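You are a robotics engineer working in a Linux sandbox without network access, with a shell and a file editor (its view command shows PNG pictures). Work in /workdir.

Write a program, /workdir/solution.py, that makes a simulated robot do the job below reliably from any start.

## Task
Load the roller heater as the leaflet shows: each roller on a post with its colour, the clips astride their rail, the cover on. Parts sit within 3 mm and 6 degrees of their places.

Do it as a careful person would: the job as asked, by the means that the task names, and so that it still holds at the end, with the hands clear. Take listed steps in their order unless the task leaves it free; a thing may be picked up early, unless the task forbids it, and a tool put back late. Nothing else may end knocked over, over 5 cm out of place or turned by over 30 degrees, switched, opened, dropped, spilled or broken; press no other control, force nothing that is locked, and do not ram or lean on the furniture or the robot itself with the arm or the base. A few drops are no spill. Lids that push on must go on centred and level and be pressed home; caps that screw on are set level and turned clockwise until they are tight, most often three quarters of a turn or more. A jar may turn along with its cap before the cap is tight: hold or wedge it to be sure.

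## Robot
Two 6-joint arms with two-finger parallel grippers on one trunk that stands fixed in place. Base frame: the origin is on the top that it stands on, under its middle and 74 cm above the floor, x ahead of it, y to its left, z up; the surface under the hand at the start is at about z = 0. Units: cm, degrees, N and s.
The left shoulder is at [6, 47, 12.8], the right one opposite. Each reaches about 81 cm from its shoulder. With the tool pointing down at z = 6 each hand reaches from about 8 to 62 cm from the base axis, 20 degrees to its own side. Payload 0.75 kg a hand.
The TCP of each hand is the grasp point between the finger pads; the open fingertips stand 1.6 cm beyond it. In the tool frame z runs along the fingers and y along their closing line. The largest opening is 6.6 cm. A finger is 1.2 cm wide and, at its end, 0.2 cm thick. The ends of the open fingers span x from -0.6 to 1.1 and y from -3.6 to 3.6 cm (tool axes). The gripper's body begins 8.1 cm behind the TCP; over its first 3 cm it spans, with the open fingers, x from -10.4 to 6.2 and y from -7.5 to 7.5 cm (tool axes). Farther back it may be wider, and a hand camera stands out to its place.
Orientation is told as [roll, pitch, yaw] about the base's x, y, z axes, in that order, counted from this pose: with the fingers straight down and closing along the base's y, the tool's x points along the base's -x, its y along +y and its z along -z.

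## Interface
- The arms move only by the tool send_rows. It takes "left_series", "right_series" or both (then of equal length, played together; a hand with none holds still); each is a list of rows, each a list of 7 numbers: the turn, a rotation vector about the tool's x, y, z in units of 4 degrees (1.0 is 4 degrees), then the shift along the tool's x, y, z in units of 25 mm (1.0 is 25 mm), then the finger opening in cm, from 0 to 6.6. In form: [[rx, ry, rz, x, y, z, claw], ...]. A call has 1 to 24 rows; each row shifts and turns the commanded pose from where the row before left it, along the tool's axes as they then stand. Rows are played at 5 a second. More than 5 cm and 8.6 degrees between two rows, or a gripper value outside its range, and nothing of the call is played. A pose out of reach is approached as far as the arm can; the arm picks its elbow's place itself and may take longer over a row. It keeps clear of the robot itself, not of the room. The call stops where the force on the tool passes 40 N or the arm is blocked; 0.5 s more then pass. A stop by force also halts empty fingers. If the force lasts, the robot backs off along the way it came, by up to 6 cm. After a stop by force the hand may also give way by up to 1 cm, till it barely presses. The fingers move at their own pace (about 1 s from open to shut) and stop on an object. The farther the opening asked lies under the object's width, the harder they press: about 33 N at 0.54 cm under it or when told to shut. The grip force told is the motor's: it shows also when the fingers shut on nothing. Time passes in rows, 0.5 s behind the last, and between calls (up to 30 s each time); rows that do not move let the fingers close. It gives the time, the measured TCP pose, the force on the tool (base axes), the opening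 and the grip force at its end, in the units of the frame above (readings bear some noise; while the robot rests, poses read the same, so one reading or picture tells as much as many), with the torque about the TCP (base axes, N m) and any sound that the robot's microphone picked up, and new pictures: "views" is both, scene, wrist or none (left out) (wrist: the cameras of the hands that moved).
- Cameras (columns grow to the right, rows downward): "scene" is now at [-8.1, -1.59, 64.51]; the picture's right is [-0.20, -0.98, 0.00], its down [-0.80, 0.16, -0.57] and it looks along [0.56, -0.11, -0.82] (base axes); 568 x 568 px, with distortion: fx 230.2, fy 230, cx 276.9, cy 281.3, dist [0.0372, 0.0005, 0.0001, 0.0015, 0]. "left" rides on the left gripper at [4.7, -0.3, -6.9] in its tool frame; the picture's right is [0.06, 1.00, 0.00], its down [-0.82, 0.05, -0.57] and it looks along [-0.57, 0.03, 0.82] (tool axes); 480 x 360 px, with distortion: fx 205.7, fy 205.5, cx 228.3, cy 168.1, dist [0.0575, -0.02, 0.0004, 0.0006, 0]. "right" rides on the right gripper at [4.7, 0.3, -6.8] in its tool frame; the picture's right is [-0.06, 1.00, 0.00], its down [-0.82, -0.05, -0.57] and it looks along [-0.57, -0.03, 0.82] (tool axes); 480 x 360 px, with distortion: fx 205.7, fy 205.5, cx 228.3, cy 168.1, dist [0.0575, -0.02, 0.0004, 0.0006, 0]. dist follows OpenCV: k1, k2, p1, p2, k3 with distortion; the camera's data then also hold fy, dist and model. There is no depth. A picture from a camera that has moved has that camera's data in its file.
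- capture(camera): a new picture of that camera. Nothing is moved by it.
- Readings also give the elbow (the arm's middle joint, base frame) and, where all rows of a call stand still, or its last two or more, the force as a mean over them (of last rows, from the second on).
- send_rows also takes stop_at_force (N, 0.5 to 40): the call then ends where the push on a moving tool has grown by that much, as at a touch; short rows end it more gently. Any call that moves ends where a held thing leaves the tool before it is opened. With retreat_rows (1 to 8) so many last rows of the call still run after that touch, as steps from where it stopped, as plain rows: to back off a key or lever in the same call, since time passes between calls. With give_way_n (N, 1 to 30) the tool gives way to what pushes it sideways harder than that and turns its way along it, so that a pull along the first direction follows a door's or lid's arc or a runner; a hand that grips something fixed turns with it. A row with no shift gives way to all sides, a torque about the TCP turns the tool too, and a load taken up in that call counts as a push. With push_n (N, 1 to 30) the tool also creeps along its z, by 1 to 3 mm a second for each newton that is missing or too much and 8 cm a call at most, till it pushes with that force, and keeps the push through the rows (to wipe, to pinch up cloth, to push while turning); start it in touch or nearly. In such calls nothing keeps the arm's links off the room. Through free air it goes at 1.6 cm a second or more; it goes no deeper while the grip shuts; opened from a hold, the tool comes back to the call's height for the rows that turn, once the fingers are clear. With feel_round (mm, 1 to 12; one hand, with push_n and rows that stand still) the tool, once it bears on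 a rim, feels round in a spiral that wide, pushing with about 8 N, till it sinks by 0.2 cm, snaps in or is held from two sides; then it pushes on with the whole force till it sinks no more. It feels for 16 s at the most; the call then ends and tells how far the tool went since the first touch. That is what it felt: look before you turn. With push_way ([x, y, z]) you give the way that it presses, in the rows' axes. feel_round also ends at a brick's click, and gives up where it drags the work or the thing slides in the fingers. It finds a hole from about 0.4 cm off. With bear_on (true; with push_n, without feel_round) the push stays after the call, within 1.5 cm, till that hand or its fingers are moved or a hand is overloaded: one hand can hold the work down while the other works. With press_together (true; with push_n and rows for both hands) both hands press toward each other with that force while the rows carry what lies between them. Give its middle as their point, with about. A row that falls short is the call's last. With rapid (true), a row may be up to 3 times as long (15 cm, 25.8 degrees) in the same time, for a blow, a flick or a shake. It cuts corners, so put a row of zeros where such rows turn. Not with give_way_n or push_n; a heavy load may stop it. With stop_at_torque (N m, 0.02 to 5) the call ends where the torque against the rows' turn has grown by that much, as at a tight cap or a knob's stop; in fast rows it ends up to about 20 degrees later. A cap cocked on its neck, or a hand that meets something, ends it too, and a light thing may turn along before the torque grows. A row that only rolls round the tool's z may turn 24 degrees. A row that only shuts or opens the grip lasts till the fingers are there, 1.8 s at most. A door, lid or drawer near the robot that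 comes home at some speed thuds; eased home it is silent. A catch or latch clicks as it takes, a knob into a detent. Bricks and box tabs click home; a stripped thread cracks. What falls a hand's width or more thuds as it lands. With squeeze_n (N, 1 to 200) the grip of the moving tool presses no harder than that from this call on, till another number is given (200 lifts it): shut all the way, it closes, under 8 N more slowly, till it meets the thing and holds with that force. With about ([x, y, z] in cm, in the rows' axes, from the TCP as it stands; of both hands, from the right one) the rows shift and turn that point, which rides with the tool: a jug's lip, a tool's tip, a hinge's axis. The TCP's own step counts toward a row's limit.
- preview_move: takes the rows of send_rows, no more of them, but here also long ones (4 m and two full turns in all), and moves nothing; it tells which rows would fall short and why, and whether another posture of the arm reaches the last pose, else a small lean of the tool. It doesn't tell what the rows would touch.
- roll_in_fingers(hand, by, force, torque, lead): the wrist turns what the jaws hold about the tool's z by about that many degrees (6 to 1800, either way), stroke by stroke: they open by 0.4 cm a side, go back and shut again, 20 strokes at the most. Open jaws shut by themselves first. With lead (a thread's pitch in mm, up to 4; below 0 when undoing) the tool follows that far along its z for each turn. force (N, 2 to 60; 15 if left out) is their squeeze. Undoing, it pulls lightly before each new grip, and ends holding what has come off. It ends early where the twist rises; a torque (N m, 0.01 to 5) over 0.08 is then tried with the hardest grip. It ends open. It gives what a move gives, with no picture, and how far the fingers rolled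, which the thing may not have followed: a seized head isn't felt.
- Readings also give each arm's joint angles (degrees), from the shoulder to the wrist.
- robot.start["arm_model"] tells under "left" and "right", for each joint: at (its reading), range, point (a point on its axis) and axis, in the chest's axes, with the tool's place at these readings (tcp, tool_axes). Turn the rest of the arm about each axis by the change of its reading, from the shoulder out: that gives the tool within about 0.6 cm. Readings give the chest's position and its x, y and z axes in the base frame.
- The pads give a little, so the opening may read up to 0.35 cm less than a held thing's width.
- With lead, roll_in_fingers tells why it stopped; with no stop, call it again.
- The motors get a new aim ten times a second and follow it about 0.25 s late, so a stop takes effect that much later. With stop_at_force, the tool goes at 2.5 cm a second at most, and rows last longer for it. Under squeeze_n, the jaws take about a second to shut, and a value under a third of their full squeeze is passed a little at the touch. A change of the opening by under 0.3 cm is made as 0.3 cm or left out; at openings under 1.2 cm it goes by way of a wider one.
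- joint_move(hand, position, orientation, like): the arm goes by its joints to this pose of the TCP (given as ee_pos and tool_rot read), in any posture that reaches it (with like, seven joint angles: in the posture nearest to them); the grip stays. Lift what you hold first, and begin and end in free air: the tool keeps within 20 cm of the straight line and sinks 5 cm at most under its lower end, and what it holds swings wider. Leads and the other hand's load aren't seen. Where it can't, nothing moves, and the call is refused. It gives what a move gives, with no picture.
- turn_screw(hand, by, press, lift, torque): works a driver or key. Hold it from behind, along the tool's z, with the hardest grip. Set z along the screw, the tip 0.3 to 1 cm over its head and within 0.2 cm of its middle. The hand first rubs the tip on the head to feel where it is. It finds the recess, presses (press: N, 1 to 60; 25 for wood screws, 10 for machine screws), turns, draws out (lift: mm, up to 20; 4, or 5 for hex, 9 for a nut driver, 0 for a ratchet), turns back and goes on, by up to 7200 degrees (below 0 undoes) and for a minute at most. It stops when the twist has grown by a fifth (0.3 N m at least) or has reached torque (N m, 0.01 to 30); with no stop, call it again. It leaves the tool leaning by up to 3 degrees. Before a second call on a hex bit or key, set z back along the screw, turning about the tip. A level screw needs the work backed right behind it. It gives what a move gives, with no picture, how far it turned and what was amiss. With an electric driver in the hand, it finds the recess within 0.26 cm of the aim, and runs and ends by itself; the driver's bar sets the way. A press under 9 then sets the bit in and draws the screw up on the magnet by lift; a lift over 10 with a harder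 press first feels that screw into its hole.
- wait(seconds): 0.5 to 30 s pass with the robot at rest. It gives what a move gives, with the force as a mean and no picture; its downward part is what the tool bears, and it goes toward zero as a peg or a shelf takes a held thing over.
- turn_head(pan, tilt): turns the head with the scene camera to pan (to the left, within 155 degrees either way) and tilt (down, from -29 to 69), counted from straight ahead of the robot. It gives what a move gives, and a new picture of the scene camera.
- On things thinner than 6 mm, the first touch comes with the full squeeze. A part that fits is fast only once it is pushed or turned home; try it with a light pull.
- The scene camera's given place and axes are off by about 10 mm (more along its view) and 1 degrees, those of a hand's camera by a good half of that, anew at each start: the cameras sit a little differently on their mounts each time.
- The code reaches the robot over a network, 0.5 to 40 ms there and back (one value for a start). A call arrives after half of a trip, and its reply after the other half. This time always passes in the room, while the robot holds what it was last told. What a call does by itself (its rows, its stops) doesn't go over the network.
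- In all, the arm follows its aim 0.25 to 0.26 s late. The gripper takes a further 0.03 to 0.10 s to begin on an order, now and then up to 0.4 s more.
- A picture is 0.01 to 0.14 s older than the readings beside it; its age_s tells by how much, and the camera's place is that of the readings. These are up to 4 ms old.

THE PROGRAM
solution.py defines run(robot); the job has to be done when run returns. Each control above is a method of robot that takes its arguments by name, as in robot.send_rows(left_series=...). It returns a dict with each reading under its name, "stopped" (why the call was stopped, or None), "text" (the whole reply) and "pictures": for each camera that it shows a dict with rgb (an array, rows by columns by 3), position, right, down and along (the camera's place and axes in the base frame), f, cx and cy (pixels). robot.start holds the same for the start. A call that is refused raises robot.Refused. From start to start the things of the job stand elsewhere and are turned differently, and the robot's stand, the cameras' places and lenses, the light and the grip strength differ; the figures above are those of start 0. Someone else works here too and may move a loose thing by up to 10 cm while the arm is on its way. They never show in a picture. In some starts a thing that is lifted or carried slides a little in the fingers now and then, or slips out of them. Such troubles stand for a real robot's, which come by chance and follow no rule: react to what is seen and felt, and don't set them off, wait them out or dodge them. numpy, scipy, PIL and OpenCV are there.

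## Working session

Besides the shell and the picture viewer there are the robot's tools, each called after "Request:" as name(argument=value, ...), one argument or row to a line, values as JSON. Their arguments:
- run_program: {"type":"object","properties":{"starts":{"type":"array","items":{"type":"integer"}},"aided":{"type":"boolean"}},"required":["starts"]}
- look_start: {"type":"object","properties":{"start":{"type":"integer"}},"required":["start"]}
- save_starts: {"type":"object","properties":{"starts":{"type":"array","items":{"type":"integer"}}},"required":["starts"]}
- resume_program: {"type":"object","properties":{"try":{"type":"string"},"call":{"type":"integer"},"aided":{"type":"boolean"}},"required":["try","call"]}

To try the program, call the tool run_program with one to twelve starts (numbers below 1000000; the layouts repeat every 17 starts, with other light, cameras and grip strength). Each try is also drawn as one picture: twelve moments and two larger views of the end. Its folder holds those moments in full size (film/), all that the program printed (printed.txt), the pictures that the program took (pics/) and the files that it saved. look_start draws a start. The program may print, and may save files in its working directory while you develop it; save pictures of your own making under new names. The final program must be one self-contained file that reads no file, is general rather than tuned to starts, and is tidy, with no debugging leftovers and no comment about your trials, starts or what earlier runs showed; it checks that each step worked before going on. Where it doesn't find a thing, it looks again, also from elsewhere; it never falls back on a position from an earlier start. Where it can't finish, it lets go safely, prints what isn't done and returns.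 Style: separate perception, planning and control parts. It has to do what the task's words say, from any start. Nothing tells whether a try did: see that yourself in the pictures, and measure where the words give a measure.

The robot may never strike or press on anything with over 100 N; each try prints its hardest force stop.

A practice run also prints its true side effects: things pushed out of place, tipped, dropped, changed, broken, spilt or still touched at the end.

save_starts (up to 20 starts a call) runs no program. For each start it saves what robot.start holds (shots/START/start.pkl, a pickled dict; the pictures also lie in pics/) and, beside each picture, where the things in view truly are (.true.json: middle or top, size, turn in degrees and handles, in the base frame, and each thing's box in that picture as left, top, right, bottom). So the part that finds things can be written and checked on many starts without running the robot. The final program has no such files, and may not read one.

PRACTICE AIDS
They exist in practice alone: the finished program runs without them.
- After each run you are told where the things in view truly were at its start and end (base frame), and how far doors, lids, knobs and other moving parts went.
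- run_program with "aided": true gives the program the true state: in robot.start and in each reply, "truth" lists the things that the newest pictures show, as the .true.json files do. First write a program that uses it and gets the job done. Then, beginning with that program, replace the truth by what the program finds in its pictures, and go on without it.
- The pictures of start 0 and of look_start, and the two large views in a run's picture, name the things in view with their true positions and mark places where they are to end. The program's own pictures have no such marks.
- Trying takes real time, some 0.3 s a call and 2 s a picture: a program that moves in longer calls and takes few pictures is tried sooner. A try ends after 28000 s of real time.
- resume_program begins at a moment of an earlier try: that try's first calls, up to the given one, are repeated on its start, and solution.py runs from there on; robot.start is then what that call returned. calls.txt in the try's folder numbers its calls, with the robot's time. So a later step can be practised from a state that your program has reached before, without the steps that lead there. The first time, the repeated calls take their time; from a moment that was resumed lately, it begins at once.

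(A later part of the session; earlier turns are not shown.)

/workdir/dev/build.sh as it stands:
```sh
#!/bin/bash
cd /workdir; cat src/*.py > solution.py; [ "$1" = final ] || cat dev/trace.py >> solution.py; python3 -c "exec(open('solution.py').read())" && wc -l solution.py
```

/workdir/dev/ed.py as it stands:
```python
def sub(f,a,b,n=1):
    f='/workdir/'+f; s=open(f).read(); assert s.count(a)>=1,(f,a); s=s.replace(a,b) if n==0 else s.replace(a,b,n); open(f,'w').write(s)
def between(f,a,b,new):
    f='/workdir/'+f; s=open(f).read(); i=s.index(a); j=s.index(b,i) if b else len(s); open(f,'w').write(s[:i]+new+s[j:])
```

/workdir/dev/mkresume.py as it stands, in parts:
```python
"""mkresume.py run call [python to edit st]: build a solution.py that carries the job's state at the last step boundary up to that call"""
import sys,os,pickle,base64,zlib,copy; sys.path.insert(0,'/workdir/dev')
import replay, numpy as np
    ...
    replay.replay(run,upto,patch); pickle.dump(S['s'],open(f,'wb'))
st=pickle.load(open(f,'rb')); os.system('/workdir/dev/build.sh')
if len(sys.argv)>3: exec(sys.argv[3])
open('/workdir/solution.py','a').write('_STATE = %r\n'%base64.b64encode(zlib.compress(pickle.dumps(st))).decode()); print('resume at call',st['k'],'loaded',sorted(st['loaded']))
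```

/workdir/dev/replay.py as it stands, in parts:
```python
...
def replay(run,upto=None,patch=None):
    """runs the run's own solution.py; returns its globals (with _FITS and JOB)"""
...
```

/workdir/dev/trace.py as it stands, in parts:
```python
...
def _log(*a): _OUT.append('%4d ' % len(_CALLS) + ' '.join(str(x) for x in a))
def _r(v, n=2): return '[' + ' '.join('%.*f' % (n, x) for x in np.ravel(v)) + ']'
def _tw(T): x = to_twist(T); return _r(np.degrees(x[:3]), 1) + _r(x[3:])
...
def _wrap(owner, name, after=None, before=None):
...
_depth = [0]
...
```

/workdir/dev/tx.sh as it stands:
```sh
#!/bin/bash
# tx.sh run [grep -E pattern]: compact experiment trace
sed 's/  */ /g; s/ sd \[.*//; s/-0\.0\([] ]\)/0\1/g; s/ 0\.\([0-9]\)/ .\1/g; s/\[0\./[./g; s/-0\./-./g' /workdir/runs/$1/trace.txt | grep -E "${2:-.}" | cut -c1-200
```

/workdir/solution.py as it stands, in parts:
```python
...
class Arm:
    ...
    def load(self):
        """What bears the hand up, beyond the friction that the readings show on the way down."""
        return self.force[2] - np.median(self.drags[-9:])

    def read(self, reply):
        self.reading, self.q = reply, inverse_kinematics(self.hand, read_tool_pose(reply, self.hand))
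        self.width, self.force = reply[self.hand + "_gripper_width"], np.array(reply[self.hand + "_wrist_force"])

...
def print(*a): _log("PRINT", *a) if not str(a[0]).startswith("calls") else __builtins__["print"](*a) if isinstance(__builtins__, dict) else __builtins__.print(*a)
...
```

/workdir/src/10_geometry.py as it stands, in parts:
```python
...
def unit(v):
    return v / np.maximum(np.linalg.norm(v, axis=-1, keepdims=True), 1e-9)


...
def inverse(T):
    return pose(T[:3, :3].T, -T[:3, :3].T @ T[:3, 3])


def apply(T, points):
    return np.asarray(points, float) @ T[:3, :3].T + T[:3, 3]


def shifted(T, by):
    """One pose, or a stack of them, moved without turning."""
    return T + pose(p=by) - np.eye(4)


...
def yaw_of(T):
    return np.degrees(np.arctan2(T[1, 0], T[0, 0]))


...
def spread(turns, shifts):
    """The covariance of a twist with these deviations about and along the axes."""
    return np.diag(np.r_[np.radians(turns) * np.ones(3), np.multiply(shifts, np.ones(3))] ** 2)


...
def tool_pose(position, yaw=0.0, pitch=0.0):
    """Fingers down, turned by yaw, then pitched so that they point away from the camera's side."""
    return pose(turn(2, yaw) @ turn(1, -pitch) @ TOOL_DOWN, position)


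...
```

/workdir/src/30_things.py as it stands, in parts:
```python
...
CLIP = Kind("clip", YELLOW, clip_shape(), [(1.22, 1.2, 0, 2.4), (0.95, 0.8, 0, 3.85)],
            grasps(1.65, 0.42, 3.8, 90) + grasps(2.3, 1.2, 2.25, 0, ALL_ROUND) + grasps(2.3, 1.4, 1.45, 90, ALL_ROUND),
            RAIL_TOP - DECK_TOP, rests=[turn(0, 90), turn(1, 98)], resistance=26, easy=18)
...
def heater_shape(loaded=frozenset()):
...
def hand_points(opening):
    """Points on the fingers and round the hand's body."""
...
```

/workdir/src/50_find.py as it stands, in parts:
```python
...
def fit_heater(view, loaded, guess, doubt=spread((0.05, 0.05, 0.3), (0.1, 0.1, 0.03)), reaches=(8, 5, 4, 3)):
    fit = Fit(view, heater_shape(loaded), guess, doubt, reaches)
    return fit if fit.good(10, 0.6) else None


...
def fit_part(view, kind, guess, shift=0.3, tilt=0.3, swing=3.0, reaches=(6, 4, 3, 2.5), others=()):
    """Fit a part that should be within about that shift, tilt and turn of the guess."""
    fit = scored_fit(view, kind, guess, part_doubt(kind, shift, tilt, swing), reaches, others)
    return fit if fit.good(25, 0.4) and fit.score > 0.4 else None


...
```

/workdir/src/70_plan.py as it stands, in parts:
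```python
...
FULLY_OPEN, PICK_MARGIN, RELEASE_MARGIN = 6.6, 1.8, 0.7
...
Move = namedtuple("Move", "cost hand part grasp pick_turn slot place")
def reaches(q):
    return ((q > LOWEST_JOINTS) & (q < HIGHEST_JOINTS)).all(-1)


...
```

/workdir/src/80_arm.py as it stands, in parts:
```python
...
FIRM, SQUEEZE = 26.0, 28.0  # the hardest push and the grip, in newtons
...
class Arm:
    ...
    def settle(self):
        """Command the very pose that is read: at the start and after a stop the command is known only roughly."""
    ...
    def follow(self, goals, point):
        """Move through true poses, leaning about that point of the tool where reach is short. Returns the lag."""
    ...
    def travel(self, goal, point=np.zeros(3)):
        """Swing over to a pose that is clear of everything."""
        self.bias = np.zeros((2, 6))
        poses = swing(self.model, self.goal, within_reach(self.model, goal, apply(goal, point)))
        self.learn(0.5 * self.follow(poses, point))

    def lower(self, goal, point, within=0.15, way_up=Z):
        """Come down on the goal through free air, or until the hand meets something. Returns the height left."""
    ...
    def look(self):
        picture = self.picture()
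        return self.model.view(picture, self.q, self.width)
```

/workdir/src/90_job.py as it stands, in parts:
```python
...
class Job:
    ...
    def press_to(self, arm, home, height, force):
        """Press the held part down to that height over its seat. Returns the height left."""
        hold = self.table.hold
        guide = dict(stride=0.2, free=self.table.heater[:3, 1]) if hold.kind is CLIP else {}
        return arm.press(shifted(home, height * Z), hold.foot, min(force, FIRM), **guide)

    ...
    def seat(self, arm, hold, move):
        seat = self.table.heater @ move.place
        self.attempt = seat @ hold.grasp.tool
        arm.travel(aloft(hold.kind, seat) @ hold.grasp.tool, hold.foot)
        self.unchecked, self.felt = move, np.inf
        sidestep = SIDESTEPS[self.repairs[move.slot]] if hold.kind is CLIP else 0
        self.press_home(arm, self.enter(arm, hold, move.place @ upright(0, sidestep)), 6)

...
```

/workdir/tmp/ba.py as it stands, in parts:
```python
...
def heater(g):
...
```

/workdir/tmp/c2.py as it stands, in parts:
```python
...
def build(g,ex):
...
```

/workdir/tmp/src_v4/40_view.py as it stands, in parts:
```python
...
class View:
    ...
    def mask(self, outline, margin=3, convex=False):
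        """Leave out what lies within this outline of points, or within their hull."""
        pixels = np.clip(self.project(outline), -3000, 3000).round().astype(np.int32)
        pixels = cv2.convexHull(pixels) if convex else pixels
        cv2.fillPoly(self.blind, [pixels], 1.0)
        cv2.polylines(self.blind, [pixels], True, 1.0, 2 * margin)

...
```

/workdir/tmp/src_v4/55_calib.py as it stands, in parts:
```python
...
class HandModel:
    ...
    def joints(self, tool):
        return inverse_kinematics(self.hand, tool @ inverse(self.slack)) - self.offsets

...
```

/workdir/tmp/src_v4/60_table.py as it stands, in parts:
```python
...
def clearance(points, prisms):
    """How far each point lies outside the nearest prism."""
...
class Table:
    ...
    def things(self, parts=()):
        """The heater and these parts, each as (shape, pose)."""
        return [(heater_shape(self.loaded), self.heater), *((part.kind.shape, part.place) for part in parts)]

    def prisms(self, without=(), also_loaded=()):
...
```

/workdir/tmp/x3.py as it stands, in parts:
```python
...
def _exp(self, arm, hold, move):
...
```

```bash
cd /workdir && cat src/55_calib.py src/10_geometry.py; dev/t.sh 024_start64 685 705 | cut -c1-120
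```

```text
# ---- Calibration ------------------------------------------------------------

OFFSET_DOUBT = np.array([1.2, 1.2, 1.2, 4.0, 4.0, 4.0])
SLACK_DOUBT = np.r_[np.radians([0.3] * 3), [0.1] * 3]
CAMERA_DOUBT = spread(0.25, 0.1)
UNCALIBRATED_DOUBT = spread(4.0, 1.2)
SCENE_DOUBT = spread(1.0, (0.7, 0.7, 1.2))


class HandModel:
    """Where a hand and its camera truly are, given the joints' readings."""

    def __init__(self, hand, mount):
        self.hand, self.mount = hand, mount
        self.reset()

    def reset(self):
        self.offsets, self.slack, self.doubt = np.zeros(6), np.eye(4), UNCALIBRATED_DOUBT

    def tool(self, q):
        return forward_kinematics(self.hand, q + self.offsets) @ self.slack

    def joints(self, tool):
        return inverse_kinematics(self.hand, tool @ inverse(self.slack)) - self.offsets

    def view(self, picture, q, opening):
        tool = self.tool(q)
        view = View(picture, tool @ self.mount, self.doubt)
        for side in (-1, 1):
            view.mask(apply(tool, finger_outline(side, opening)))
        return view

    def fit_mount(self, picture, opening):
        """Find the camera's place on the hand from the fingers' outline. Tells whether it did."""
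        view, shape = View(picture, self.mount, spread(0.4, (0.35, 0.35, 0.6))), finger_shape(opening)
        points, normals, _ = shape.outline(view.eye)
        shifts = np.array(list(itertools.product(np.arange(-1.7, 1.71, 0.13), repeat=3)))[:, None]
        dark = cv2.GaussianBlur(ramp(view.rgb.max(2), 100, 50), (0, 0), 1.5)
        inside, outside = (view.sample(dark, view.project(shifts + points[::2] + k * normals[::2]))
                           for k in (-0.1, 0.1))
        guess = pose(p=shifts[(inside - outside).mean(1).argmax(), 0])
        fit = Fit(view, shape, guess, spread(0.01, 0.05), (8, 5, 3, 2.5))
        if fit.good(70, 0.7):
            self.mount = inverse(fit.pose) @ self.mount
        return fit.good(70, 0.7)


def calibrate(models, sightings, heater):
    """Fit the joints' offsets to sightings (hand, readings, fit) of the heater.

    Returns the heater's pose and how badly each sighting disagrees, in standard deviations.
    """
    seen, scales = [], []
    for _, _, fit in sightings:
        seen.append(inverse(fit.view.camera) @ fit.pose)
        carry = adjoint(inverse(seen[-1]))
        covariance = np.linalg.inv(fit.information + 1e-3 * np.eye(6)) + carry @ CAMERA_DOUBT @ carry.T
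        scales.append(np.linalg.inv(np.linalg.cholesky(covariance)))

    def misses(x):
        for hand, values in zip(HANDS, x[3:].reshape(2, 12)):
            models[hand].offsets, models[hand].slack = values[:6] * OFFSET_DOUBT, from_twist(values[6:] * SLACK_DOUBT)
        place = upright(x[0], x[1], 0, x[2])
        rows = [scale @ to_twist(inverse(models[hand].tool(q) @ models[hand].mount @ T) @ place)
                for (hand, q, _), T, scale in zip(sightings, seen, scales)]
        return np.concatenate([*rows, x[3:]])

    x = least_squares(misses, np.r_[heater[:2, 3], yaw_of(heater), np.zeros(24)], max_nfev=12).x
    return upright(x[0], x[1], 0, x[2]), np.linalg.norm(misses(x)[:-24].reshape(-1, 6), axis=1)


"""Load a hot-roller heater: rollers on their posts, clips on the rail, cover on.

The file has four parts:
  geometry    poses, the arm's kinematics and the shapes of the things
  perception  finding things in pictures and fitting their edges; calibration
  planning    choosing a hand, a grasp and, where no hand reaches both ends, a stopover
  control     moving the arms, picking, seating, checking, and the job itself
Lengths are in cm and angles in degrees. A pose is a 4 x 4 matrix.
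"""
import contextlib
import copy
import functools
import itertools
from collections import Counter, namedtuple

import cv2
import numpy as np
from scipy.optimize import least_squares
from scipy.spatial.transform import Rotation

# =============================================================================
# Geometry
# =============================================================================

X, Y, Z = np.eye(3)
HANDS = ("left", "right")
SIDE = {"left": 1, "right": -1}
TOOL_DOWN = np.diag([-1.0, 1.0, -1.0])


def unit(v):
    return v / np.maximum(np.linalg.norm(v, axis=-1, keepdims=True), 1e-9)


def wrap(angle, period=360):
    return (angle + period / 2) % period - period / 2


def turn(axis, angle):
    """The rotation about axis 0, 1 or 2."""
    c, s = np.cos(np.radians(angle)), np.sin(np.radians(angle))
    i, j = (axis + 1) % 3, (axis + 2) % 3
    R = np.eye(3)
    R[i, i], R[i, j], R[j, i], R[j, j] = c, -s, s, c
    return R


def pose(R=np.eye(3), p=(0, 0, 0)):
    T = np.eye(4)
    T[:3, :3], T[:3, 3] = R, p
    return T


def upright(x, y, z=0.0, yaw=0.0):
    return pose(turn(2, yaw), (x, y, z))


def inverse(T):
    return pose(T[:3, :3].T, -T[:3, :3].T @ T[:3, 3])


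def apply(T, points):
    return np.asarray(points, float) @ T[:3, :3].T + T[:3, 3]


def shifted(T, by):
    """One pose, or a stack of them, moved without turning."""
    return T + pose(p=by) - np.eye(4)


def turned_about(T, R, pivot):
    return pose(R, pivot - R @ pivot) @ T


def yaw_of(T):
    return np.degrees(np.arctan2(T[1, 0], T[0, 0]))


def tilt_of(T):
    return np.degrees(np.arccos(np.clip(T[2, 2], -1, 1)))


def on_table(T):
    return upright(*T[:2, 3], 0, yaw_of(T))


def apart(A, B):
    """The distance between two poses, seen from above."""
    return np.linalg.norm(A[:2, 3] - B[:2, 3])


def from_twist(x):
    """A pose from a rotation vector (radians) and a shift."""
    return pose(Rotation.from_rotvec(x[:3]).as_matrix(), x[3:])


def to_twist(T):
    return np.r_[Rotation.from_matrix(T[:3, :3]).as_rotvec(), T[:3, 3]]


def differ(A, B, distance, angle):
    change = to_twist(inverse(A) @ B)
    return np.linalg.norm(change[3:]) > distance or np.linalg.norm(change[:3]) > np.radians(angle)


def adjoint(T):
    """Carries a small twist from the frame T into the frame that T is given in."""
    R = T[:3, :3]
    return np.block([[R, np.zeros((3, 3))], [np.cross(T[:3, 3], R.T).T, R]])


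def spread(turns, shifts):
    """The covariance of a twist with these deviations about and along the axes."""
    return np.diag(np.r_[np.radians(turns) * np.ones(3), np.multiply(shifts, np.ones(3))] ** 2)


# ---- The arm ----------------------------------------------------------------

UPPER_ARM, FOREARM, WRIST_TO_TCP = np.array([6.0, 0.0, 30.0]), 30.0, 19.97
FLANGE = turn(1, 90)


def shoulder(hand):
    return np.array([6.0, 47.0 * SIDE[hand], 12.8])


def forward_kinematics(hand, q):
    upper = turn(2, q[0]) @ turn(1, q[1])
    fore = upper @ turn(1, q[2] - 90)
    R = fore @ turn(0, q[3]) @ turn(1, q[4]) @ turn(0, q[5]) @ FLANGE
    return pose(R, shoulder(hand) + upper @ UPPER_ARM + fore[:, 0] * FOREARM + R[:, 2] * WRIST_TO_TCP)


def inverse_kinematics(hand, T):
    """The joint angles for one tool pose or for a stack of them; out of reach the arm is straight."""
    wrist = T[..., :3, 3] - T[..., :3, 2] * WRIST_TO_TCP - shoulder(hand)
    x, y, z = np.moveaxis(wrist, -1, 0)
    upper, crook = np.linalg.norm(UPPER_ARM), np.arctan2(UPPER_ARM[0], UPPER_ARM[2])
    bend = np.arccos(np.clip((x * x + y * y + z * z - upper ** 2 - FOREARM ** 2) / (2 * upper * FOREARM), -1, 1))
    rise = np.arctan2(z, np.hypot(x, y)) + np.arctan2(FOREARM * np.sin(bend), upper + FOREARM * np.cos(bend))
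    a1, dip = np.arctan2(y, x), bend - rise
    ahead = np.stack([np.cos(a1) * np.cos(dip), np.sin(a1) * np.cos(dip), -np.sin(dip)], -1)
    across = np.stack([-np.sin(a1), np.cos(a1), 0 * a1], -1)
    M = np.stack([ahead, across, np.cross(ahead, across)], -2) @ T[..., :3, :3] @ FLANGE.T
    return np.degrees(np.stack([a1, np.pi / 2 - crook - rise, bend + crook,
                                np.arctan2(M[..., 1, 0], -M[..., 2, 0]),
                                np.arccos(np.clip(M[..., 0, 0], -1, 1)),
                                np.arctan2(M[..., 0, 1], M[..., 0, 2])], -1))


def tool_pose(position, yaw=0.0, pitch=0.0):
    """Fingers down, turned by yaw, then pitched so that they point away from the camera's side."""
    return pose(turn(2, yaw) @ turn(1, -pitch) @ TOOL_DOWN, position)


def read_tool_pose(reply, hand):
    R = Rotation.from_euler("xyz", reply[hand + "_tool_rot"], degrees=True).as_matrix()
    return pose(R @ TOOL_DOWN, reply[hand + "_ee_pos"])


def read_camera_pose(picture):
    u, _, vt = np.linalg.svd(np.array([picture["right"], picture["down"], picture["along"]]).T)
    return pose(u @ vt, picture["position"])


 685 go r [26.17 9.52 13.98] miss [-.6 .4 .0] [.13 .03 -.68] b0.0 F [-0 5 5] w 2.38
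 686 go r [26.17 9.61 11.72] miss [-.1 -.2 -.2] [.14 -.05 .11] b0.8 F [2 3 5] w 2.38
 687 go r [26.29 9.61 10.76] miss [-.1 -.2 -.1] [.02 -.06 .04] b0.8 F [1 4 6] w 2.38
 688 go r [26.41 9.56 9.93] miss [.0 0 .3] [-.10 -.00 .13] b0.7 F [-0 -1 3] w 2.38
 689 go r [26.38 9.55 9.43] miss [.5 -.1 .2] [-.07 .00 .13] b0.5 F [-2 -5 2] w 2.38
 690 fingers .0 -> 1.69
 691 go r [26.11 9.57 5.72] miss [1.4 -.4 -.1] [.27 .10 .77] b0.1 F [-8 -24 -11] w 1.68
 692 go r [26.23 9.48 5.92] miss [-.2 -.2 -.1] [.15 .19 .77] b0.1 P0.0 dr0.00 F [-9 -22 -11] w 1.69
 693 go r [26.45 9.50 6.16] miss [.3 .2 .2] [-.07 .17 .73] b0.1 P0.0 dr0.00 F [-7 -22 -10] w 1.69
 694 go r [26.57 9.46 6.26] miss [.3 -.3 .0] [-.19 .21 .83] b0.1 P0.0 dr0.00 F [-7 -24 -12] w 1.69
 695 go r [26.75 9.60 6.25] miss [.5 .4 -.1] [-.37 .07 1.04] b0.1 P0.0 dr0.00 F [-6 -25 -11] w 1.68
 696 go r [26.62 9.56 6.51] miss [-.1 .0 .0] [-.24 .10 .98] b0.1 P0.0 dr0.00 F [-6 -25 -11] w 1.66
 697 go r [26.32 9.59 6.69] miss [.1 .2 .4] [.06 .07 1.00] b0.1 P0.0 dr0.00 F [-6 -25 -11] w 1.64
 698 go r [26.44 9.70 6.88] miss [.1 -.2 .2] [-.06 -.03 1.01] b0.1 P0.0 dr0.00 F [-6 -25 -12] w 1.64
 699 STOPPED stopped in row 5 (right hand): the force on the tool passed its limit at 40 N (the readings are from after 
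 699 SETBACK the right arm stopped short: stopped in row 5 (right hand): the force on the tool passed its limit at 40 N 
 699 PRINT the right arm stopped short: stopped in row 5 (right hand): the force on the tool passed its limit at 40 N (t
 699 RECOVER
 700 fingers .0 -> 1.63
 701 fingers 2.33 -> 2.33
 702 go r [26.30 10.61 16.47] miss [-2.4 .9 0] [-.21 -.23 -1.97] b0.0 F [-7 -25 -8] w 2.33
 703 CHECK_SEATED
 704 fit heater 48/49 s0.00 at [32.37 .68 .01] yaw 148.7 tilt .3 d [.1 -.3 .8][.56 .05 .01]
 704 fit clip 87/109 s0.77 at [25.76 9.87 5.03] yaw -30.1 tilt .6 d [.4 .3 1.2][-.04 -.08 -.03]
 704 SITS 10 [.4 .3 1.2][-.04 -.08 -.03]
 704 TRUE heater [31.9, .8, 4.8] 150.0 clip [25.2, 9.9, 6.9] -30.0 rel [.05 .03 1.90]
 704 PLAN ('right', 'clip', '[23.4 -43.0 2.4]', 'grasp', 2, 'pitch 16', 'slot', 11, '[10.4 -1.5 5.0]', 'tilt 0', 'cost 3
 704 PICK
```

```bash
cd /workdir && cat dev/replay.py && cat > dev/mkat.py <<'E'
"""mkat.py run call script: build a solution.py with the job's full state right after that call; the script defines _exp(job)"""
import sys,os,pickle,base64,zlib,copy; sys.path.insert(0,'/workdir/dev')
import replay, numpy as np
run,upto=sys.argv[1],int(sys.argv[2]); f=f'/workdir/tmp/state3_{run}_{upto}.pkl'
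if not os.path.exists(f):
    S={}
    def patch(G):
        G['_wrap'](G['Job'],'__init__',lambda o,s,*a: S.__setitem__('job',s))
        def snap(*a,**k):
            job=S.get('job')
            if not job or len(G['_CALLS'])!=upto or 's' in S: return
            sc=job.scout; t=job.table; K=G['KINDS']; st=dict(k=len(G['_CALLS']),heater=t.heater,loaded=t.loaded,bare=t.bare,out=sc.out,loose=[(K.index(p.kind),p.place,p.doubt) for p in t.loose],
                hold=t.hold and (K.index(t.hold.kind),t.hold.hand,tuple(t.hold.grasp),t.hold.origin),lost=None,place=job.unchecked and job.unchecked.place,slot=job.unchecked and job.unchecked.slot)
            for h,a in sc.arms.items():
                st[h]={k:getattr(a,k) for k in('command','goal','heading','opening','bias','drags','thrust','strain','pushes','drift')}; st[h+'m']={k:v for k,v in vars(a.model).items()}
            S['s']=copy.deepcopy(st)
        G['_wrap'](G['Arm'],'play',before=snap)
    replay.replay(run,upto+1,patch); pickle.dump(S['s'],open(f,'wb'))
st=pickle.load(open(f,'rb')); os.system('/workdir/dev/build.sh')
open('/workdir/solution.py','a').write('_STATE = %r\n'%base64.b64encode(zlib.compress(pickle.dumps(st))).decode()+'_PLACE=np.array(%r); _SLOT=%r\n'%(np.array(st['place']).tolist(),st['slot'])+open('/workdir/tmp/xlib.py').read()+open(sys.argv[3]).read()+'\nJob.work=lambda s: _exp(s)\nJob.wind_up=lambda s: None\n'); print('resume at call',st['k'],'loaded',sorted(st['loaded']))
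E
ls runs/024_start64 | head; cp -r src tmp/src_v5
```

```text
"""replay a run offline: R=Replay(run); R.go() runs the current sources against the logged replies"""
import pickle,glob,numpy as np,cv2,os
class End(BaseException): pass
def calls(run):
    start,C=pickle.load(open(f'/workdir/runs/{run}/calls.pkl','rb')); return start,C
import functools
@functools.lru_cache(None)
def numbers(run):
    have=sorted({int(os.path.basename(f).split('_')[0]) for f in glob.glob(f'/workdir/runs/{run}/pics/*.png')})
    ks=[k+1 for k,(n,kw,r) in enumerate(calls(run)[1]) if not isinstance(r,str) and r['pictures']]
    return dict(zip(ks[::-1],have[::-1]))
def withpics(run,k,rep):
    k=numbers(run).get(k,0)
    if not k and not glob.glob(f'/workdir/runs/{run}/pics/000_*.png'): return rep
    rep=dict(rep); rep['pictures']={c:{**p,'rgb':np.ascontiguousarray(cv2.imread(f'/workdir/runs/{run}/pics/{k:03d}_{c}.png')[...,::-1])} for c,p in rep['pictures'].items()}; return rep
class Fake:
    class Refused(Exception): pass
    def __init__(s,run,upto=None):
        s.run=run; st,s.C=calls(run); s.start=withpics(run,0,st); s.k=0; s.upto=upto or len(s.C)
    def __getattr__(s,name):
        def call(**kw):
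            if s.k>=s.upto: raise End
            n,k,rep=s.C[s.k]; s.k+=1
            if n!=name: print('diverged at',s.k); raise End
            if isinstance(rep,str): raise s.Refused(rep)
            return withpics(s.run,s.k,rep)
        return call
def replay(run,upto=None,patch=None):
    """runs the run's own solution.py; returns its globals (with _FITS and JOB)"""
    G={'_KEEP':True}; exec(compile(open(f'/workdir/runs/{run}/solution.py').read(),'sol','exec'),G)
    G['_wrap'](G['Job'],'__init__',lambda o,s,*a: G.__setitem__('JOB',s))
    G['_VIEWS']={}
    G['_wrap'](G['Arm'],'look',lambda o,s: G['_VIEWS'].__setitem__(len(G['_CALLS']),(o,s.tool,s.width,s.hand)))
    if patch: patch(G)
    try: G['run'](Fake(run,upto))
    except End: pass
    return G
calls.pkl
calls.txt
film
film.png
pics
printed.txt
solution.py
trace.txt
```

```bash
cd /workdir && cat > tmp/xlib.py <<'E'
def _observe_from(job, hand, side=1):
    sc, t = job.scout, job.table
    other = sc.arms['left' if hand == 'right' else 'right']; seat = t.heater @ _PLACE
    aim = seat[:3, 3] + 1.5 * Z; out = side * t.heater[:3, 0]; body = apply(sc.arms[hand].tool, hand_points(2.4))
    best = None
    for dyaw, pitch, dist, ahead in itertools.product(range(-40, 41, 10), range(30, 75, 5), (12, 14, 16, 19), (0.1, 0.3, 0.5)):
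        for flip in (0, 180):
            tool = tool_pose((0, 0, 0), yaw_of(t.heater) + dyaw + flip, pitch * 1)
            ray = unit(tool[:3, :3] @ [-ahead - 0.3, 0, 1])
            if ray @ out > -0.5: continue
            tool = shifted(tool, aim - dist * ray - apply(tool, other.model.mount[:3, 3]))
            q = other.model.joints(tool); pts = apply(tool, hand_points(FULLY_OPEN))
            if not reaches(q) or pts[:, 2].min() < 3 or clearance(pts, t.prisms()).min() < 1.5: continue
            if np.linalg.norm(pts[:, None] - body, axis=2).min() < 4.5: continue
            c = ray @ out + dist / 60
            if best is None or c < best[0]: best = (c, tool, dyaw, pitch, dist, ahead, flip)
    _log('OBSERVER', best and best[2:], best and best[0])
    if best:
        other.opening = FULLY_OPEN; other.settle()
        other.travel(shifted(best[1], 10 * Z)); other.lower(best[1], np.zeros(3), 0.4)
    return best and other
def _see(job, arm, tag, obs=None):
    t = job.table; hold = t.hold
    _depth[0] += 1
    try:
        msg = ''
        for a in [arm] + ([obs] if obs else []):
            v = a.look(); guess = arm.tool @ hold.place
            if a is arm:
                c = fit_part(v, CLIP, guess, 0.25, 2.5, 2.5, (8, 6, 4, 3, 2.5), t.things())
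                if c: v.mask(apply(c.pose, CLIP.shape.points), convex=True)
                h = fit_heater(v, t.loaded, t.heater)
            else:
                h = fit_heater(v, t.loaded | {_SLOT}, t.heater, spread((0.05, 0.05, 1), (0.4, 0.4, 0.03)), (14, 10, 8, 5, 4, 3))
                c = h and fit_part(v, CLIP, h.pose @ inverse(t.heater) @ guess, 0.25, 2.5, 2.5, (8, 6, 4, 3, 2.5), [(heater_shape(t.loaded), h.pose)])
            msg += ' | ' + (_tw(inverse(h.pose @ _PLACE) @ c.pose) if c and h else 'none') + ((' hand ' + _tw(inverse(guess) @ c.pose)) if c and a is arm else '')
        _log('SEE', tag, 'read', _tw(inverse(t.heater @ _PLACE) @ guess), msg, 'F', _r(arm.force, 0), 'P%.0f' % arm.pushes[-1])
    finally: _depth[0] -= 1
E
cat > tmp/y1.py <<'E'
def _exp(job):
    t = job.table; hold = t.hold; arm = job.scout.arms[hold.hand]
    obs = _observe_from(job, hold.hand)
    home = job.aim(arm, hold, _PLACE)
    _see(job, arm, 'start', obs)
    for height in (0.6, 0.25):
        arm.lower(shifted(home, (CLIP.entry + height) * Z), hold.foot, within=0.25)
    _see(job, arm, 'over', obs)
    for height in (1.6, 1.3, 1.0, 0.7, 0.35, -0.3):
        job.press_to(arm, home, height, FIRM)
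        _see(job, arm, 'to %.1f' % height, obs)
    for n in (20, 25, 30):
        rep = job.robot.send_rows(**{arm.hand + '_series': [[0] * 7] * 12}, push_n=n, push_way=(arm.tool[:3, :3].T @ -Z).tolist())
        _log('PUSH', n, rep['text'][:300]); arm.read(rep); arm.settle()
        _see(job, arm, 'push %d' % n, obs)
E
python dev/mkat.py 024_start64 528 tmp/y1.py
```

```text
2120 solution.py
resume at call 528 loaded [0, 1, 2, 3, 4, 5, 6, 7, 8, 9]
```

Request:
resume_program(
  try="024_start64",
  call=528,
  aided=true,
)

```text
start 64: the program ran to its end; ended at 627 s after 2 calls; force stops 0; side effects: roller clip is still touched; picture: runs/025_start64/film.png
truly, at the start (base frame, cm): roller heater middle [32.7, 0.8, 4.8], turned 148.0 degrees; large roller middle [46.1, 33.2, 3.7], turned -39.0 degrees; large roller middle [40.3, 22.5, 3.7], turned 6.0 degrees; large roller middle [32.8, 29.0, 3.7], turned -90.0 degrees; large roller middle [26.3, 36.5, 3.7], turned -90.0 degrees; medium roller middle [49.4, 26.3, 3.7], turned 44.0 degrees; medium roller middle [35.8, 37.0, 3.7], turned -90.0 degrees; medium roller middle [24.3, 18.0, 3.7], turned -179.0 degrees; small roller middle [40.8, 40.3, 3.7], turned -95.0 degrees; small roller middle [47.0, 18.6, 3.7], turned 167.0 degrees; small roller middle [23.3, 26.2, 3.7], turned -173.0 degrees; roller clip middle [25.7, -26.4, 2.5], turned -2.0 degrees; roller clip middle [33.3, -21.5, 2.5], turned 4.0 degrees; roller clip middle [26.9, -33.9, 2.5], turned -94.0 degrees; roller clip middle [23.9, -42.9, 2.5], turned -45.0 degrees; clear roller cover middle [43.4, -32.5, 5.7], turned -90.0 degrees
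truly, at the end (base frame, cm): roller heater middle [32.7, 0.8, 4.8], turned 148.0 degrees; large roller middle [26.8, 0.5, 8.1], turned 142.0 degrees; large roller middle [31.0, -2.3, 8.1], turned -47.0 degrees; large roller middle [35.2, -4.9, 8.1], turned -123.0 degrees; large roller middle [39.5, -7.6, 8.1], turned 152.0 degrees; medium roller middle [40.5, 0.4, 8.1], turned 12.0 degrees; medium roller middle [37.2, 2.4, 8.1], turned -173.0 degrees; medium roller middle [43.8, -1.7, 8.1], turned 178.0 degrees; small roller middle [34.4, 4.3, 8.1], turned -117.0 degrees; small roller middle [29.1, 7.6, 8.1], turned 148.0 degrees; small roller middle [31.8, 6.0, 8.1], turned 163.0 degrees; roller clip middle [25.6, 9.6, 9.4], turned -22.0 degrees; roller clip middle [33.3, -21.5, 2.5], turned 4.0 degrees; roller clip middle [26.9, -33.9, 2.5], turned -94.0 degrees; clear roller cover middle [43.4, -32.5, 5.7], turned -90.0 degrees; cream roller tray middle [36.3, 29.0, 0.7], turned -90.0 degrees
calls 2 | 2 SETBACK the left arm stopped short: stopped in row 21 (right hand): the arm was blocked
```

```bash
cd /workdir && cat runs/025_start64/trace.txt | cut -c1-250 | head -30; ls runs/025_start64/film
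```

```text
   0 OBSERVER (10, 70, 16, 0.1, 180) -0.717654381899183
   2 STOPPED stopped in row 21 (right hand): the arm was blocked (hand on the other arm); the commanded pose is now the measured one
   2 SETBACK the left arm stopped short: stopped in row 21 (right hand): the arm was blocked (hand on the other arm); the commanded pose is now the measured one
   2 Traceback (most recent call last):
  File "solution.py", line 2099, in run
    try: _run(p)
         ~~~~^^^
  File "solution.py", line 2006, in run
    job.work()
    ~~~~~~~~^^
  File "solution.py", line 2177, in <lambda>
    Job.work=lambda s: _exp(s)
                       ~~~~^^^
  File "solution.py", line 2163, in _exp
    obs = _observe_from(job, hold.hand)
  File "solution.py", line 2142, in _observe_from
    other.travel(shifted(best[1], 10 * Z)); other.lower(best[1], np.zeros(3), 0.4)
    ~~~~~~~~~~~~^^^^^^^^^^^^^^^^^^^^^^^^^^
  File "solution.py", line 1488, in travel
    self.learn(0.5 * self.follow(poses, point))
                     ~~~~~~~~~~~^^^^^^^^^^^^^^
  File "solution.py", line 2039, in g
    out = f(*a, **k)
  File "solution.py", line 1477, in follow
    self.play(commands)
    ~~~~~~~~~^^^^^^^^^^
  File "solution.py", line 1449, in play
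    self.resume_from(reply)
    ~~~~~~~~~~~~~~~~^^^^^^^
  File "solution.py", line 1458, in resume_from
00_0s.png
01_28s.png
02_52s.png
03_91s.png
04_127s.png
05_158s.png
06_196s.png
07_248s.png
08_309s.png
09_425s.png
10_525s.png
11_627s.png
```

View /workdir/runs/025_start64/film.png

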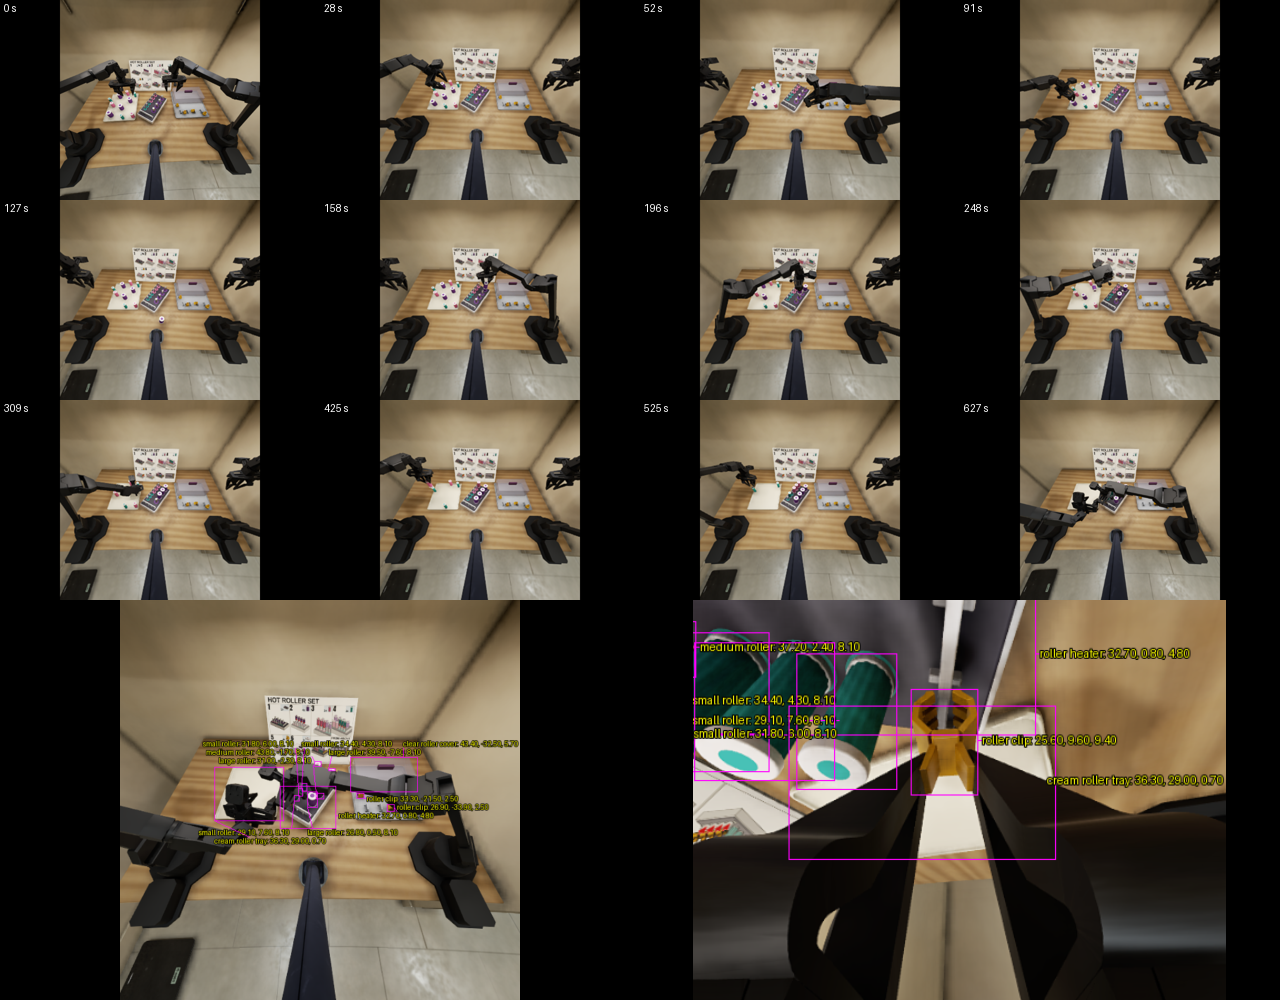

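```bash
cd /workdir && python - <<'E'
import sys; sys.path.insert(0,'dev')
from ed import *
s=open('tmp/xlib.py').read()
s=s.replace("other.travel(shifted(best[1], 10 * Z)); other.lower(best[1], np.zeros(3), 0.4)","""back = shifted(best[1], 7 * out + 3 * Z)
        other.travel(shifted(back, 6 * Z + 4 * out)); other.follow([back], np.zeros(3)); other.follow([best[1]], np.zeros(3)); other.follow([best[1]], np.zeros(3))
        _log('OBS AT', _r(other.tool[:3, 3]), _r(other.q, 0))""").replace("(12, 14, 16, 19)","(15, 17, 19)").replace("< 4.5: continue","< 6: continue").replace("range(30, 75, 5)","range(30, 65, 5)")
open('tmp/xlib.py','w').write(s)
E
python dev/mkat.py 024_start64 528 tmp/y1.py
```

```text
2120 solution.py
resume at call 528 loaded [0, 1, 2, 3, 4, 5, 6, 7, 8, 9]
```

Request:
resume_program(
  try="024_start64",
  call=528,
  aided=true,
)

```text
start 64: the program ran to its end; ended at 630 s after 6 calls; force stops 0; side effects: roller clip is still touched; picture: runs/026_start64/film.png
truly, at the start (base frame, cm): roller heater middle [32.7, 0.8, 4.8], turned 148.0 degrees; large roller middle [46.1, 33.2, 3.7], turned -39.0 degrees; large roller middle [40.3, 22.5, 3.7], turned 6.0 degrees; large roller middle [32.8, 29.0, 3.7], turned -90.0 degrees; large roller middle [26.3, 36.5, 3.7], turned -90.0 degrees; medium roller middle [49.4, 26.3, 3.7], turned 44.0 degrees; medium roller middle [35.8, 37.0, 3.7], turned -90.0 degrees; medium roller middle [24.3, 18.0, 3.7], turned -179.0 degrees; small roller middle [40.8, 40.3, 3.7], turned -95.0 degrees; small roller middle [47.0, 18.6, 3.7], turned 167.0 degrees; small roller middle [23.3, 26.2, 3.7], turned -173.0 degrees; roller clip middle [25.7, -26.4, 2.5], turned -2.0 degrees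; roller clip middle [33.3, -21.5, 2.5], turned 4.0 degrees; roller clip middle [26.9, -33.9, 2.5], turned -94.0 degrees; roller clip middle [23.9, -42.9, 2.5], turned -45.0 degrees; clear roller cover middle [43.4, -32.5, 5.7], turned -90.0 degrees
truly, at the end (base frame, cm): roller heater middle [32.7, 0.8, 4.8], turned 148.0 degrees; large roller middle [26.8, 0.5, 8.1], turned 142.0 degrees; large roller middle [31.0, -2.3, 8.1], turned -47.0 degrees; medium roller middle [37.2, 2.4, 8.1], turned -173.0 degrees; small roller middle [34.4, 4.3, 8.1], turned -117.0 degrees; small roller middle [29.1, 7.6, 8.1], turned 148.0 degrees; small roller middle [31.8, 6.0, 8.1], turned 163.0 degrees; roller clip middle [26.5, 10.0, 9.7], turned -33.0 degrees; roller clip middle [33.3, -21.5, 2.5], turned 4.0 degrees; roller clip middle [26.9, -33.9, 2.5], turned -94.0 degrees; roller clip middle [23.9, -42.9, 2.5], turned -45.0 degrees; clear roller cover middle [43.4, -32.5, 5.7], turned -90.0 degrees; cream roller tray middle [36.3, 29.0, 0.7], turned -90.0 degrees; roller leaflet middle [64.5, 1.5, 13.3], turned -92.0 degrees
calls 6 |
```

```bash
cd /workdir && dev/tx.sh 026_start64 'SEE|OBS|PUSH|STOP|pressed|Error|line' | cut -c1-260
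```

```text
 0 OBSERVER (0, 60, 19, .1, 180) -.6731130726387313
 5 OBS AT [17.64 15.84 10.75] [-99 -7 145 89 52 -131]
 File "solution.py", line 2099, in run
 File "solution.py", line 2006, in run
 File "solution.py", line 2179, in <lambda>
 File "solution.py", line 2166, in _exp
 File "solution.py", line 2040, in g
 File "solution.py", line 2119, in <lambda>
AttributeError: 'NoneType' object has no attribute 'place'
 File "solution.py", line 2119, in <lambda>
AttributeError: 'NoneType' object has no attribute 'place'
```

```bash
cd /workdir && sed -i "s/^def _exp(job):/def _exp(job):\n    job.unchecked = Move(0, job.table.hold.hand, job.table.hold, job.table.hold.grasp, None, _SLOT, _PLACE)/" tmp/y1.py && python dev/mkat.py 024_start64 528 tmp/y1.py
```

```text
2120 solution.py
resume at call 528 loaded [0, 1, 2, 3, 4, 5, 6, 7, 8, 9]
```

Request:
resume_program(
  try="024_start64",
  call=528,
  aided=true,
)

```text
start 64: the program ran to its end; ended at 663 s after 51 calls; force stops 1, the hardest at 40 N; side effects: roller clip is still touched; picture: runs/027_start64/film.png
truly, at the start (base frame, cm): roller heater middle [32.7, 0.8, 4.8], turned 148.0 degrees; large roller middle [46.1, 33.2, 3.7], turned -39.0 degrees; large roller middle [40.3, 22.5, 3.7], turned 6.0 degrees; large roller middle [32.8, 29.0, 3.7], turned -90.0 degrees; large roller middle [26.3, 36.5, 3.7], turned -90.0 degrees; medium roller middle [49.4, 26.3, 3.7], turned 44.0 degrees; medium roller middle [35.8, 37.0, 3.7], turned -90.0 degrees; medium roller middle [24.3, 18.0, 3.7], turned -179.0 degrees; small roller middle [40.8, 40.3, 3.7], turned -95.0 degrees; small roller middle [47.0, 18.6, 3.7], turned 167.0 degrees; small roller middle [23.3, 26.2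, 3.7], turned -173.0 degrees; roller clip middle [25.7, -26.4, 2.5], turned -2.0 degrees; roller clip middle [33.3, -21.5, 2.5], turned 4.0 degrees; roller clip middle [26.9, -33.9, 2.5], turned -94.0 degrees; roller clip middle [23.9, -42.9, 2.5], turned -45.0 degrees; clear roller cover middle [43.4, -32.5, 5.7], turned -90.0 degrees
truly, at the end (base frame, cm): roller heater middle [32.7, 0.8, 4.8], turned 147.0 degrees; large roller middle [26.8, 0.5, 8.1], turned 142.0 degrees; large roller middle [31.0, -2.3, 8.1], turned -47.0 degrees; large roller middle [35.2, -4.9, 8.1], turned -123.0 degrees; large roller middle [39.4, -7.6, 8.1], turned 152.0 degrees; medium roller middle [37.2, 2.4, 8.1], turned -173.0 degrees; medium roller middle [43.8, -1.7, 8.1], turned 178.0 degrees; small roller middle [34.4, 4.3, 8.1], turned -117.0 degrees; small roller middle [29.1, 7.7, 8.1], turned 148.0 degrees; small roller middle [31.8, 6.0, 8.1], turned 163.0 degrees; roller clip middle [26.4, 10.1, 7.6], turned -32.0 degrees; roller clip middle [33.3, -21.5, 2.5], turned 4.0 degrees; roller clip middle [26.9, -33.9, 2.5], turned -94.0 degrees; roller clip middle [23.9, -42.9, 2.5], turned -45.0 degrees; clear roller cover middle [43.4, -32.5, 5.7], turned -90.0 degrees; cream roller tray middle [36.3, 29.0, 0.7], turned -90.0 degrees
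calls 51 | 51 SETBACK the right arm stopped short: stopped in row 1 (right hand): the force on the to
```

```bash
cd /workdir && dev/tx.sh 027_start64 'SEE|OBS|PUSH|STOP|pressed|Error|line' | cut -c1-260
```

```text
 0 OBSERVER (0, 60, 19, .1, 180) -.6731130726387313
 5 OBS AT [17.65 15.81 10.80] [-99 -7 145 90 52 -132]
 8 SEE start read [1.4 -.4 -.3][.25 -.06 2.83] | [2.1 -.3 -.1][.26 -.04 2.70] hand [.9 .1 .1][-.00 .01 .01] | [.6 1.6 1.6][.09 -.08 2.55] F [-0 -0 2] P0
 10 SEE over read [1.4 -.4 -.3][.26 -.07 2.78] | [.4 -.4 -.3][.26 -.06 2.65] hand [-.9 0 -.1][-.00 -.01 -.00] | none F [-0 -0 2] P0
 23 pressed to 26 N, left .06 miss [-.02 -.06] push 9 max 9
 25 SEE to 1.6 read [.3 .0 .1][-.03 .06 1.80] | [-1.3 -.2 .2][.03 -.10 1.72] hand [-1.6 -.3 .1][.01 -.15 .05] | [-1.9 -2.3 3.8][-.04 -.08 1.72] F [-6 -14 8] P9
 33 pressed to 26 N, left -.05 miss [-.03 -.06] push 16 max 17
 35 SEE to 1.3 read [.3 .0 -.2][-.01 .06 1.40] | [-2.8 -.1 -.2][.04 -.12 1.31] hand [-3.0 -.1 -.1][.01 -.18 .05] | [-.9 -.3 -4.3][.02 -.16 1.24] F [-2 -1 18] P16
 37 pressed to 26 N, left .06 miss [.00 -.01] push 17 max 17
 39 SEE to 1.0 read [.2 -.2 .2][-.02 -.01 1.20] | [-2.9 -.3 .2][.04 -.15 1.10] hand [-3.0 -.1 -.1][.00 -.17 .05] | [-2.4 -1.0 -3.3][.29 -.21 .99] F [-1 -1 17] P17
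 41 pressed to 26 N, left -.15 miss [.02 -.03] push 17 max 18
 43 SEE to .7 read [.3 .2 -.4][-.04 .04 .68] | [-3.2 -.1 -.6][.05 -.15 .63] hand [-3.3 -.3 -.4][.01 -.20 .07] | [-.3 -1.1 -4.4][-.03 -.16 .68] F [2 13 25] P17
 50 pressed to 26 N, left .17 miss [-.00 -.07] push 24 max 24
 51 STOPPED stopped in row 1 (right hand): the force on the tool passed its limit at 40 N (the readings are from after the stop); the commanded pose is now the measured one
 File "solution.py", line 2099, in run
 File "solution.py", line 2006, in run
 File "solution.py", line 2180, in <lambda>
 File "solution.py", line 2174, in _exp
 File "solution.py", line 2152, in _see
 File "solution.py", line 1570, in look
 File "solution.py", line 1567, in picture
 File "solution.py", line 1449, in play
 File "solution.py", line 1458, in resume_from
 51 PRINT , line 1567, in picture
 File "solution.py", line 1449, in play
 File "solution.py", line 1458, in resume_from
```

```bash
cd /workdir && cat > tmp/y2.py <<'E'
def _exp(job):
    job.unchecked = Move(0, job.table.hold.hand, job.table.hold, job.table.hold.grasp, None, _SLOT, _PLACE)
    t = job.table; hold = t.hold; arm = job.scout.arms[hold.hand]
    home = job.aim(arm, hold, _PLACE); last = [np.zeros(3)]
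    def after(o, s, goals, point):
        now = apply(arm.tool, hold.foot)
        if np.linalg.norm(now - last[0]) > 0.1:
            last[0] = now; _see(job, arm, '')
    _wrap(Arm, 'follow', after)
    for height in (0.6, 0.25):
        arm.lower(shifted(home, (CLIP.entry + height) * Z), hold.foot, within=0.25)
    for height in (1.3, 0.35):
        job.press_to(arm, home, height, 20)
E
python dev/mkat.py 024_start61 430 tmp/y2.py
```

```text
2120 solution.py
resume at call 430 loaded [0, 1, 2, 3, 4, 5, 6, 7, 8, 9]
```

Request:
resume_program(
  try="024_start61",
  call=430,
  aided=true,
)

```text
start 61: the program ran to its end; ended at 522 s after 31 calls; force stops 0; side effects: roller clip is still touched; picture: runs/028_start61/film.png
truly, at the start (base frame, cm): roller heater middle [30.2, 1.6, 4.8], turned -8.0 degrees; large roller middle [43.3, 37.4, 3.7], turned -42.0 degrees; large roller middle [33.6, 22.6, 3.7], turned -46.0 degrees; large roller middle [32.8, 29.0, 3.7], turned -90.0 degrees; large roller middle [26.3, 36.5, 3.7], turned -90.0 degrees; medium roller middle [45.1, 25.7, 3.7], turned -139.0 degrees; medium roller middle [35.8, 37.0, 3.7], turned -90.0 degrees; medium roller middle [23.3, 20.9, 3.7], turned -53.0 degrees; small roller middle [50.4, 43.4, 3.1], turned 75.0 degrees; small roller middle [44.9, 31.9, 3.7], turned 80.0 degrees; small roller middle [28.2, 25.9, 3.7], turned -108.0 degrees; roller clip middle [32.4, -23.0, 2.5], turned 100.0 degrees; roller clip middle [41.5, -13.7, 1.9], turned 147.0 degrees; roller clip middle [26.8, -35.5, 2.5], turned -90.0 degrees; roller clip middle [18.4, -43.4, 1.9], turned -9.0 degrees; clear roller cover middle [43.4, -32.5, 5.7], turned -90.0 degrees
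truly, at the end (base frame, cm): roller heater middle [30.2, 1.6, 4.8], turned -8.0 degrees; large roller middle [35.4, 4.4, 8.1], turned 31.0 degrees; large roller middle [30.5, 5.1, 8.1], turned -93.0 degrees; large roller middle [25.6, 5.8, 8.1], turned -118.0 degrees; large roller middle [20.7, 6.6, 8.1], turned -158.0 degrees; medium roller middle [23.0, -1.2, 8.1], turned -88.0 degrees; medium roller middle [19.2, -0.7, 8.1], turned -179.0 degrees; medium roller middle [26.7, -1.7, 8.1], turned -61.0 degrees; small roller middle [30.1, -2.2, 8.1], turned 67.0 degrees; small roller middle [36.4, -3.1, 8.1], turned 54.0 degrees; small roller middle [33.2, -2.7, 8.1], turned -111.0 degrees; roller clip middle [32.4, -22.9, 2.5], turned 100.0 degrees; roller clip middle [41.5, -13.7, 1.9], turned 147.0 degrees; roller clip middle [40.7, 1.6, 7.3], turned -8.0 degrees; roller clip middle [18.4, -43.4, 1.9], turned -9.0 degrees; clear roller cover middle [43.4, -32.5, 5.7], turned -90.0 degrees
calls 31 |
```

```bash
cd /workdir && dev/tx.sh 028_start61 'SEE|OBS|PUSH|STOP|pressed|Error|line' | cut -c1-260
```

```text
 3 SEE read [-.1 .2 .1][-.03 .07 2.96] | [0 .3 -.1][-.05 .05 2.82] hand [.1 .2 0][-.00 .01 -.01] F [-8 -8 -0] P0
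 5 SEE read [-.2 .1 -.3][.01 -.11 2.00] | [.1 .8 .1][-.04 -.17 1.94] hand [.3 .8 .5][-.02 .01 -.00] F [11 16 -4] P0
 15 SEE read [-.1 -.1 0][.01 .01 1.84] | [-.9 .5 .2][-.04 -.13 1.77] hand [-.8 .6 .2][-.01 -.05 .01] F [-4 -9 10] P10
 19 SEE read [-.1 .0 .0][.02 -.06 1.64] | [-.8 .6 .5][-.05 -.16 1.59] hand [-.7 .6 .5][-.01 -.06 .02] F [9 9 18] P12
 21 SEE read [0 .0 -.1][.03 -.03 1.53] | [-.8 .5 .5][-.04 -.14 1.47] hand [-.7 .5 .5][-.01 -.06 .02] F [6 4 17] P12
 21 pressed to 20 N, left .10 miss [-.02 .04] push 13 max 13
 26 SEE read [-.2 -.1 -.1][.01 -.02 1.41] | [-.8 .1 .2][-.04 -.13 1.37] hand [-.6 .2 .3][.00 -.05 .02] F [13 14 17] P17
 29 SEE read [0 .1 .2][.02 -.04 1.23] | [-.6 .4 .9][-.06 -.13 1.16] hand [-.6 .4 .6][-.00 -.05 .03] F [5 3 16] P18
 31 SEE read [-.5 .5 0][-.02 -.03 .47] | [-.5 .7 .9][-.07 -.08 .42] hand [.0 .3 .8][.00 -.03 .04] F [5 3 16] P19
 31 pressed to 20 N, left -.00 miss [.03 .03] push 15 max 19
```

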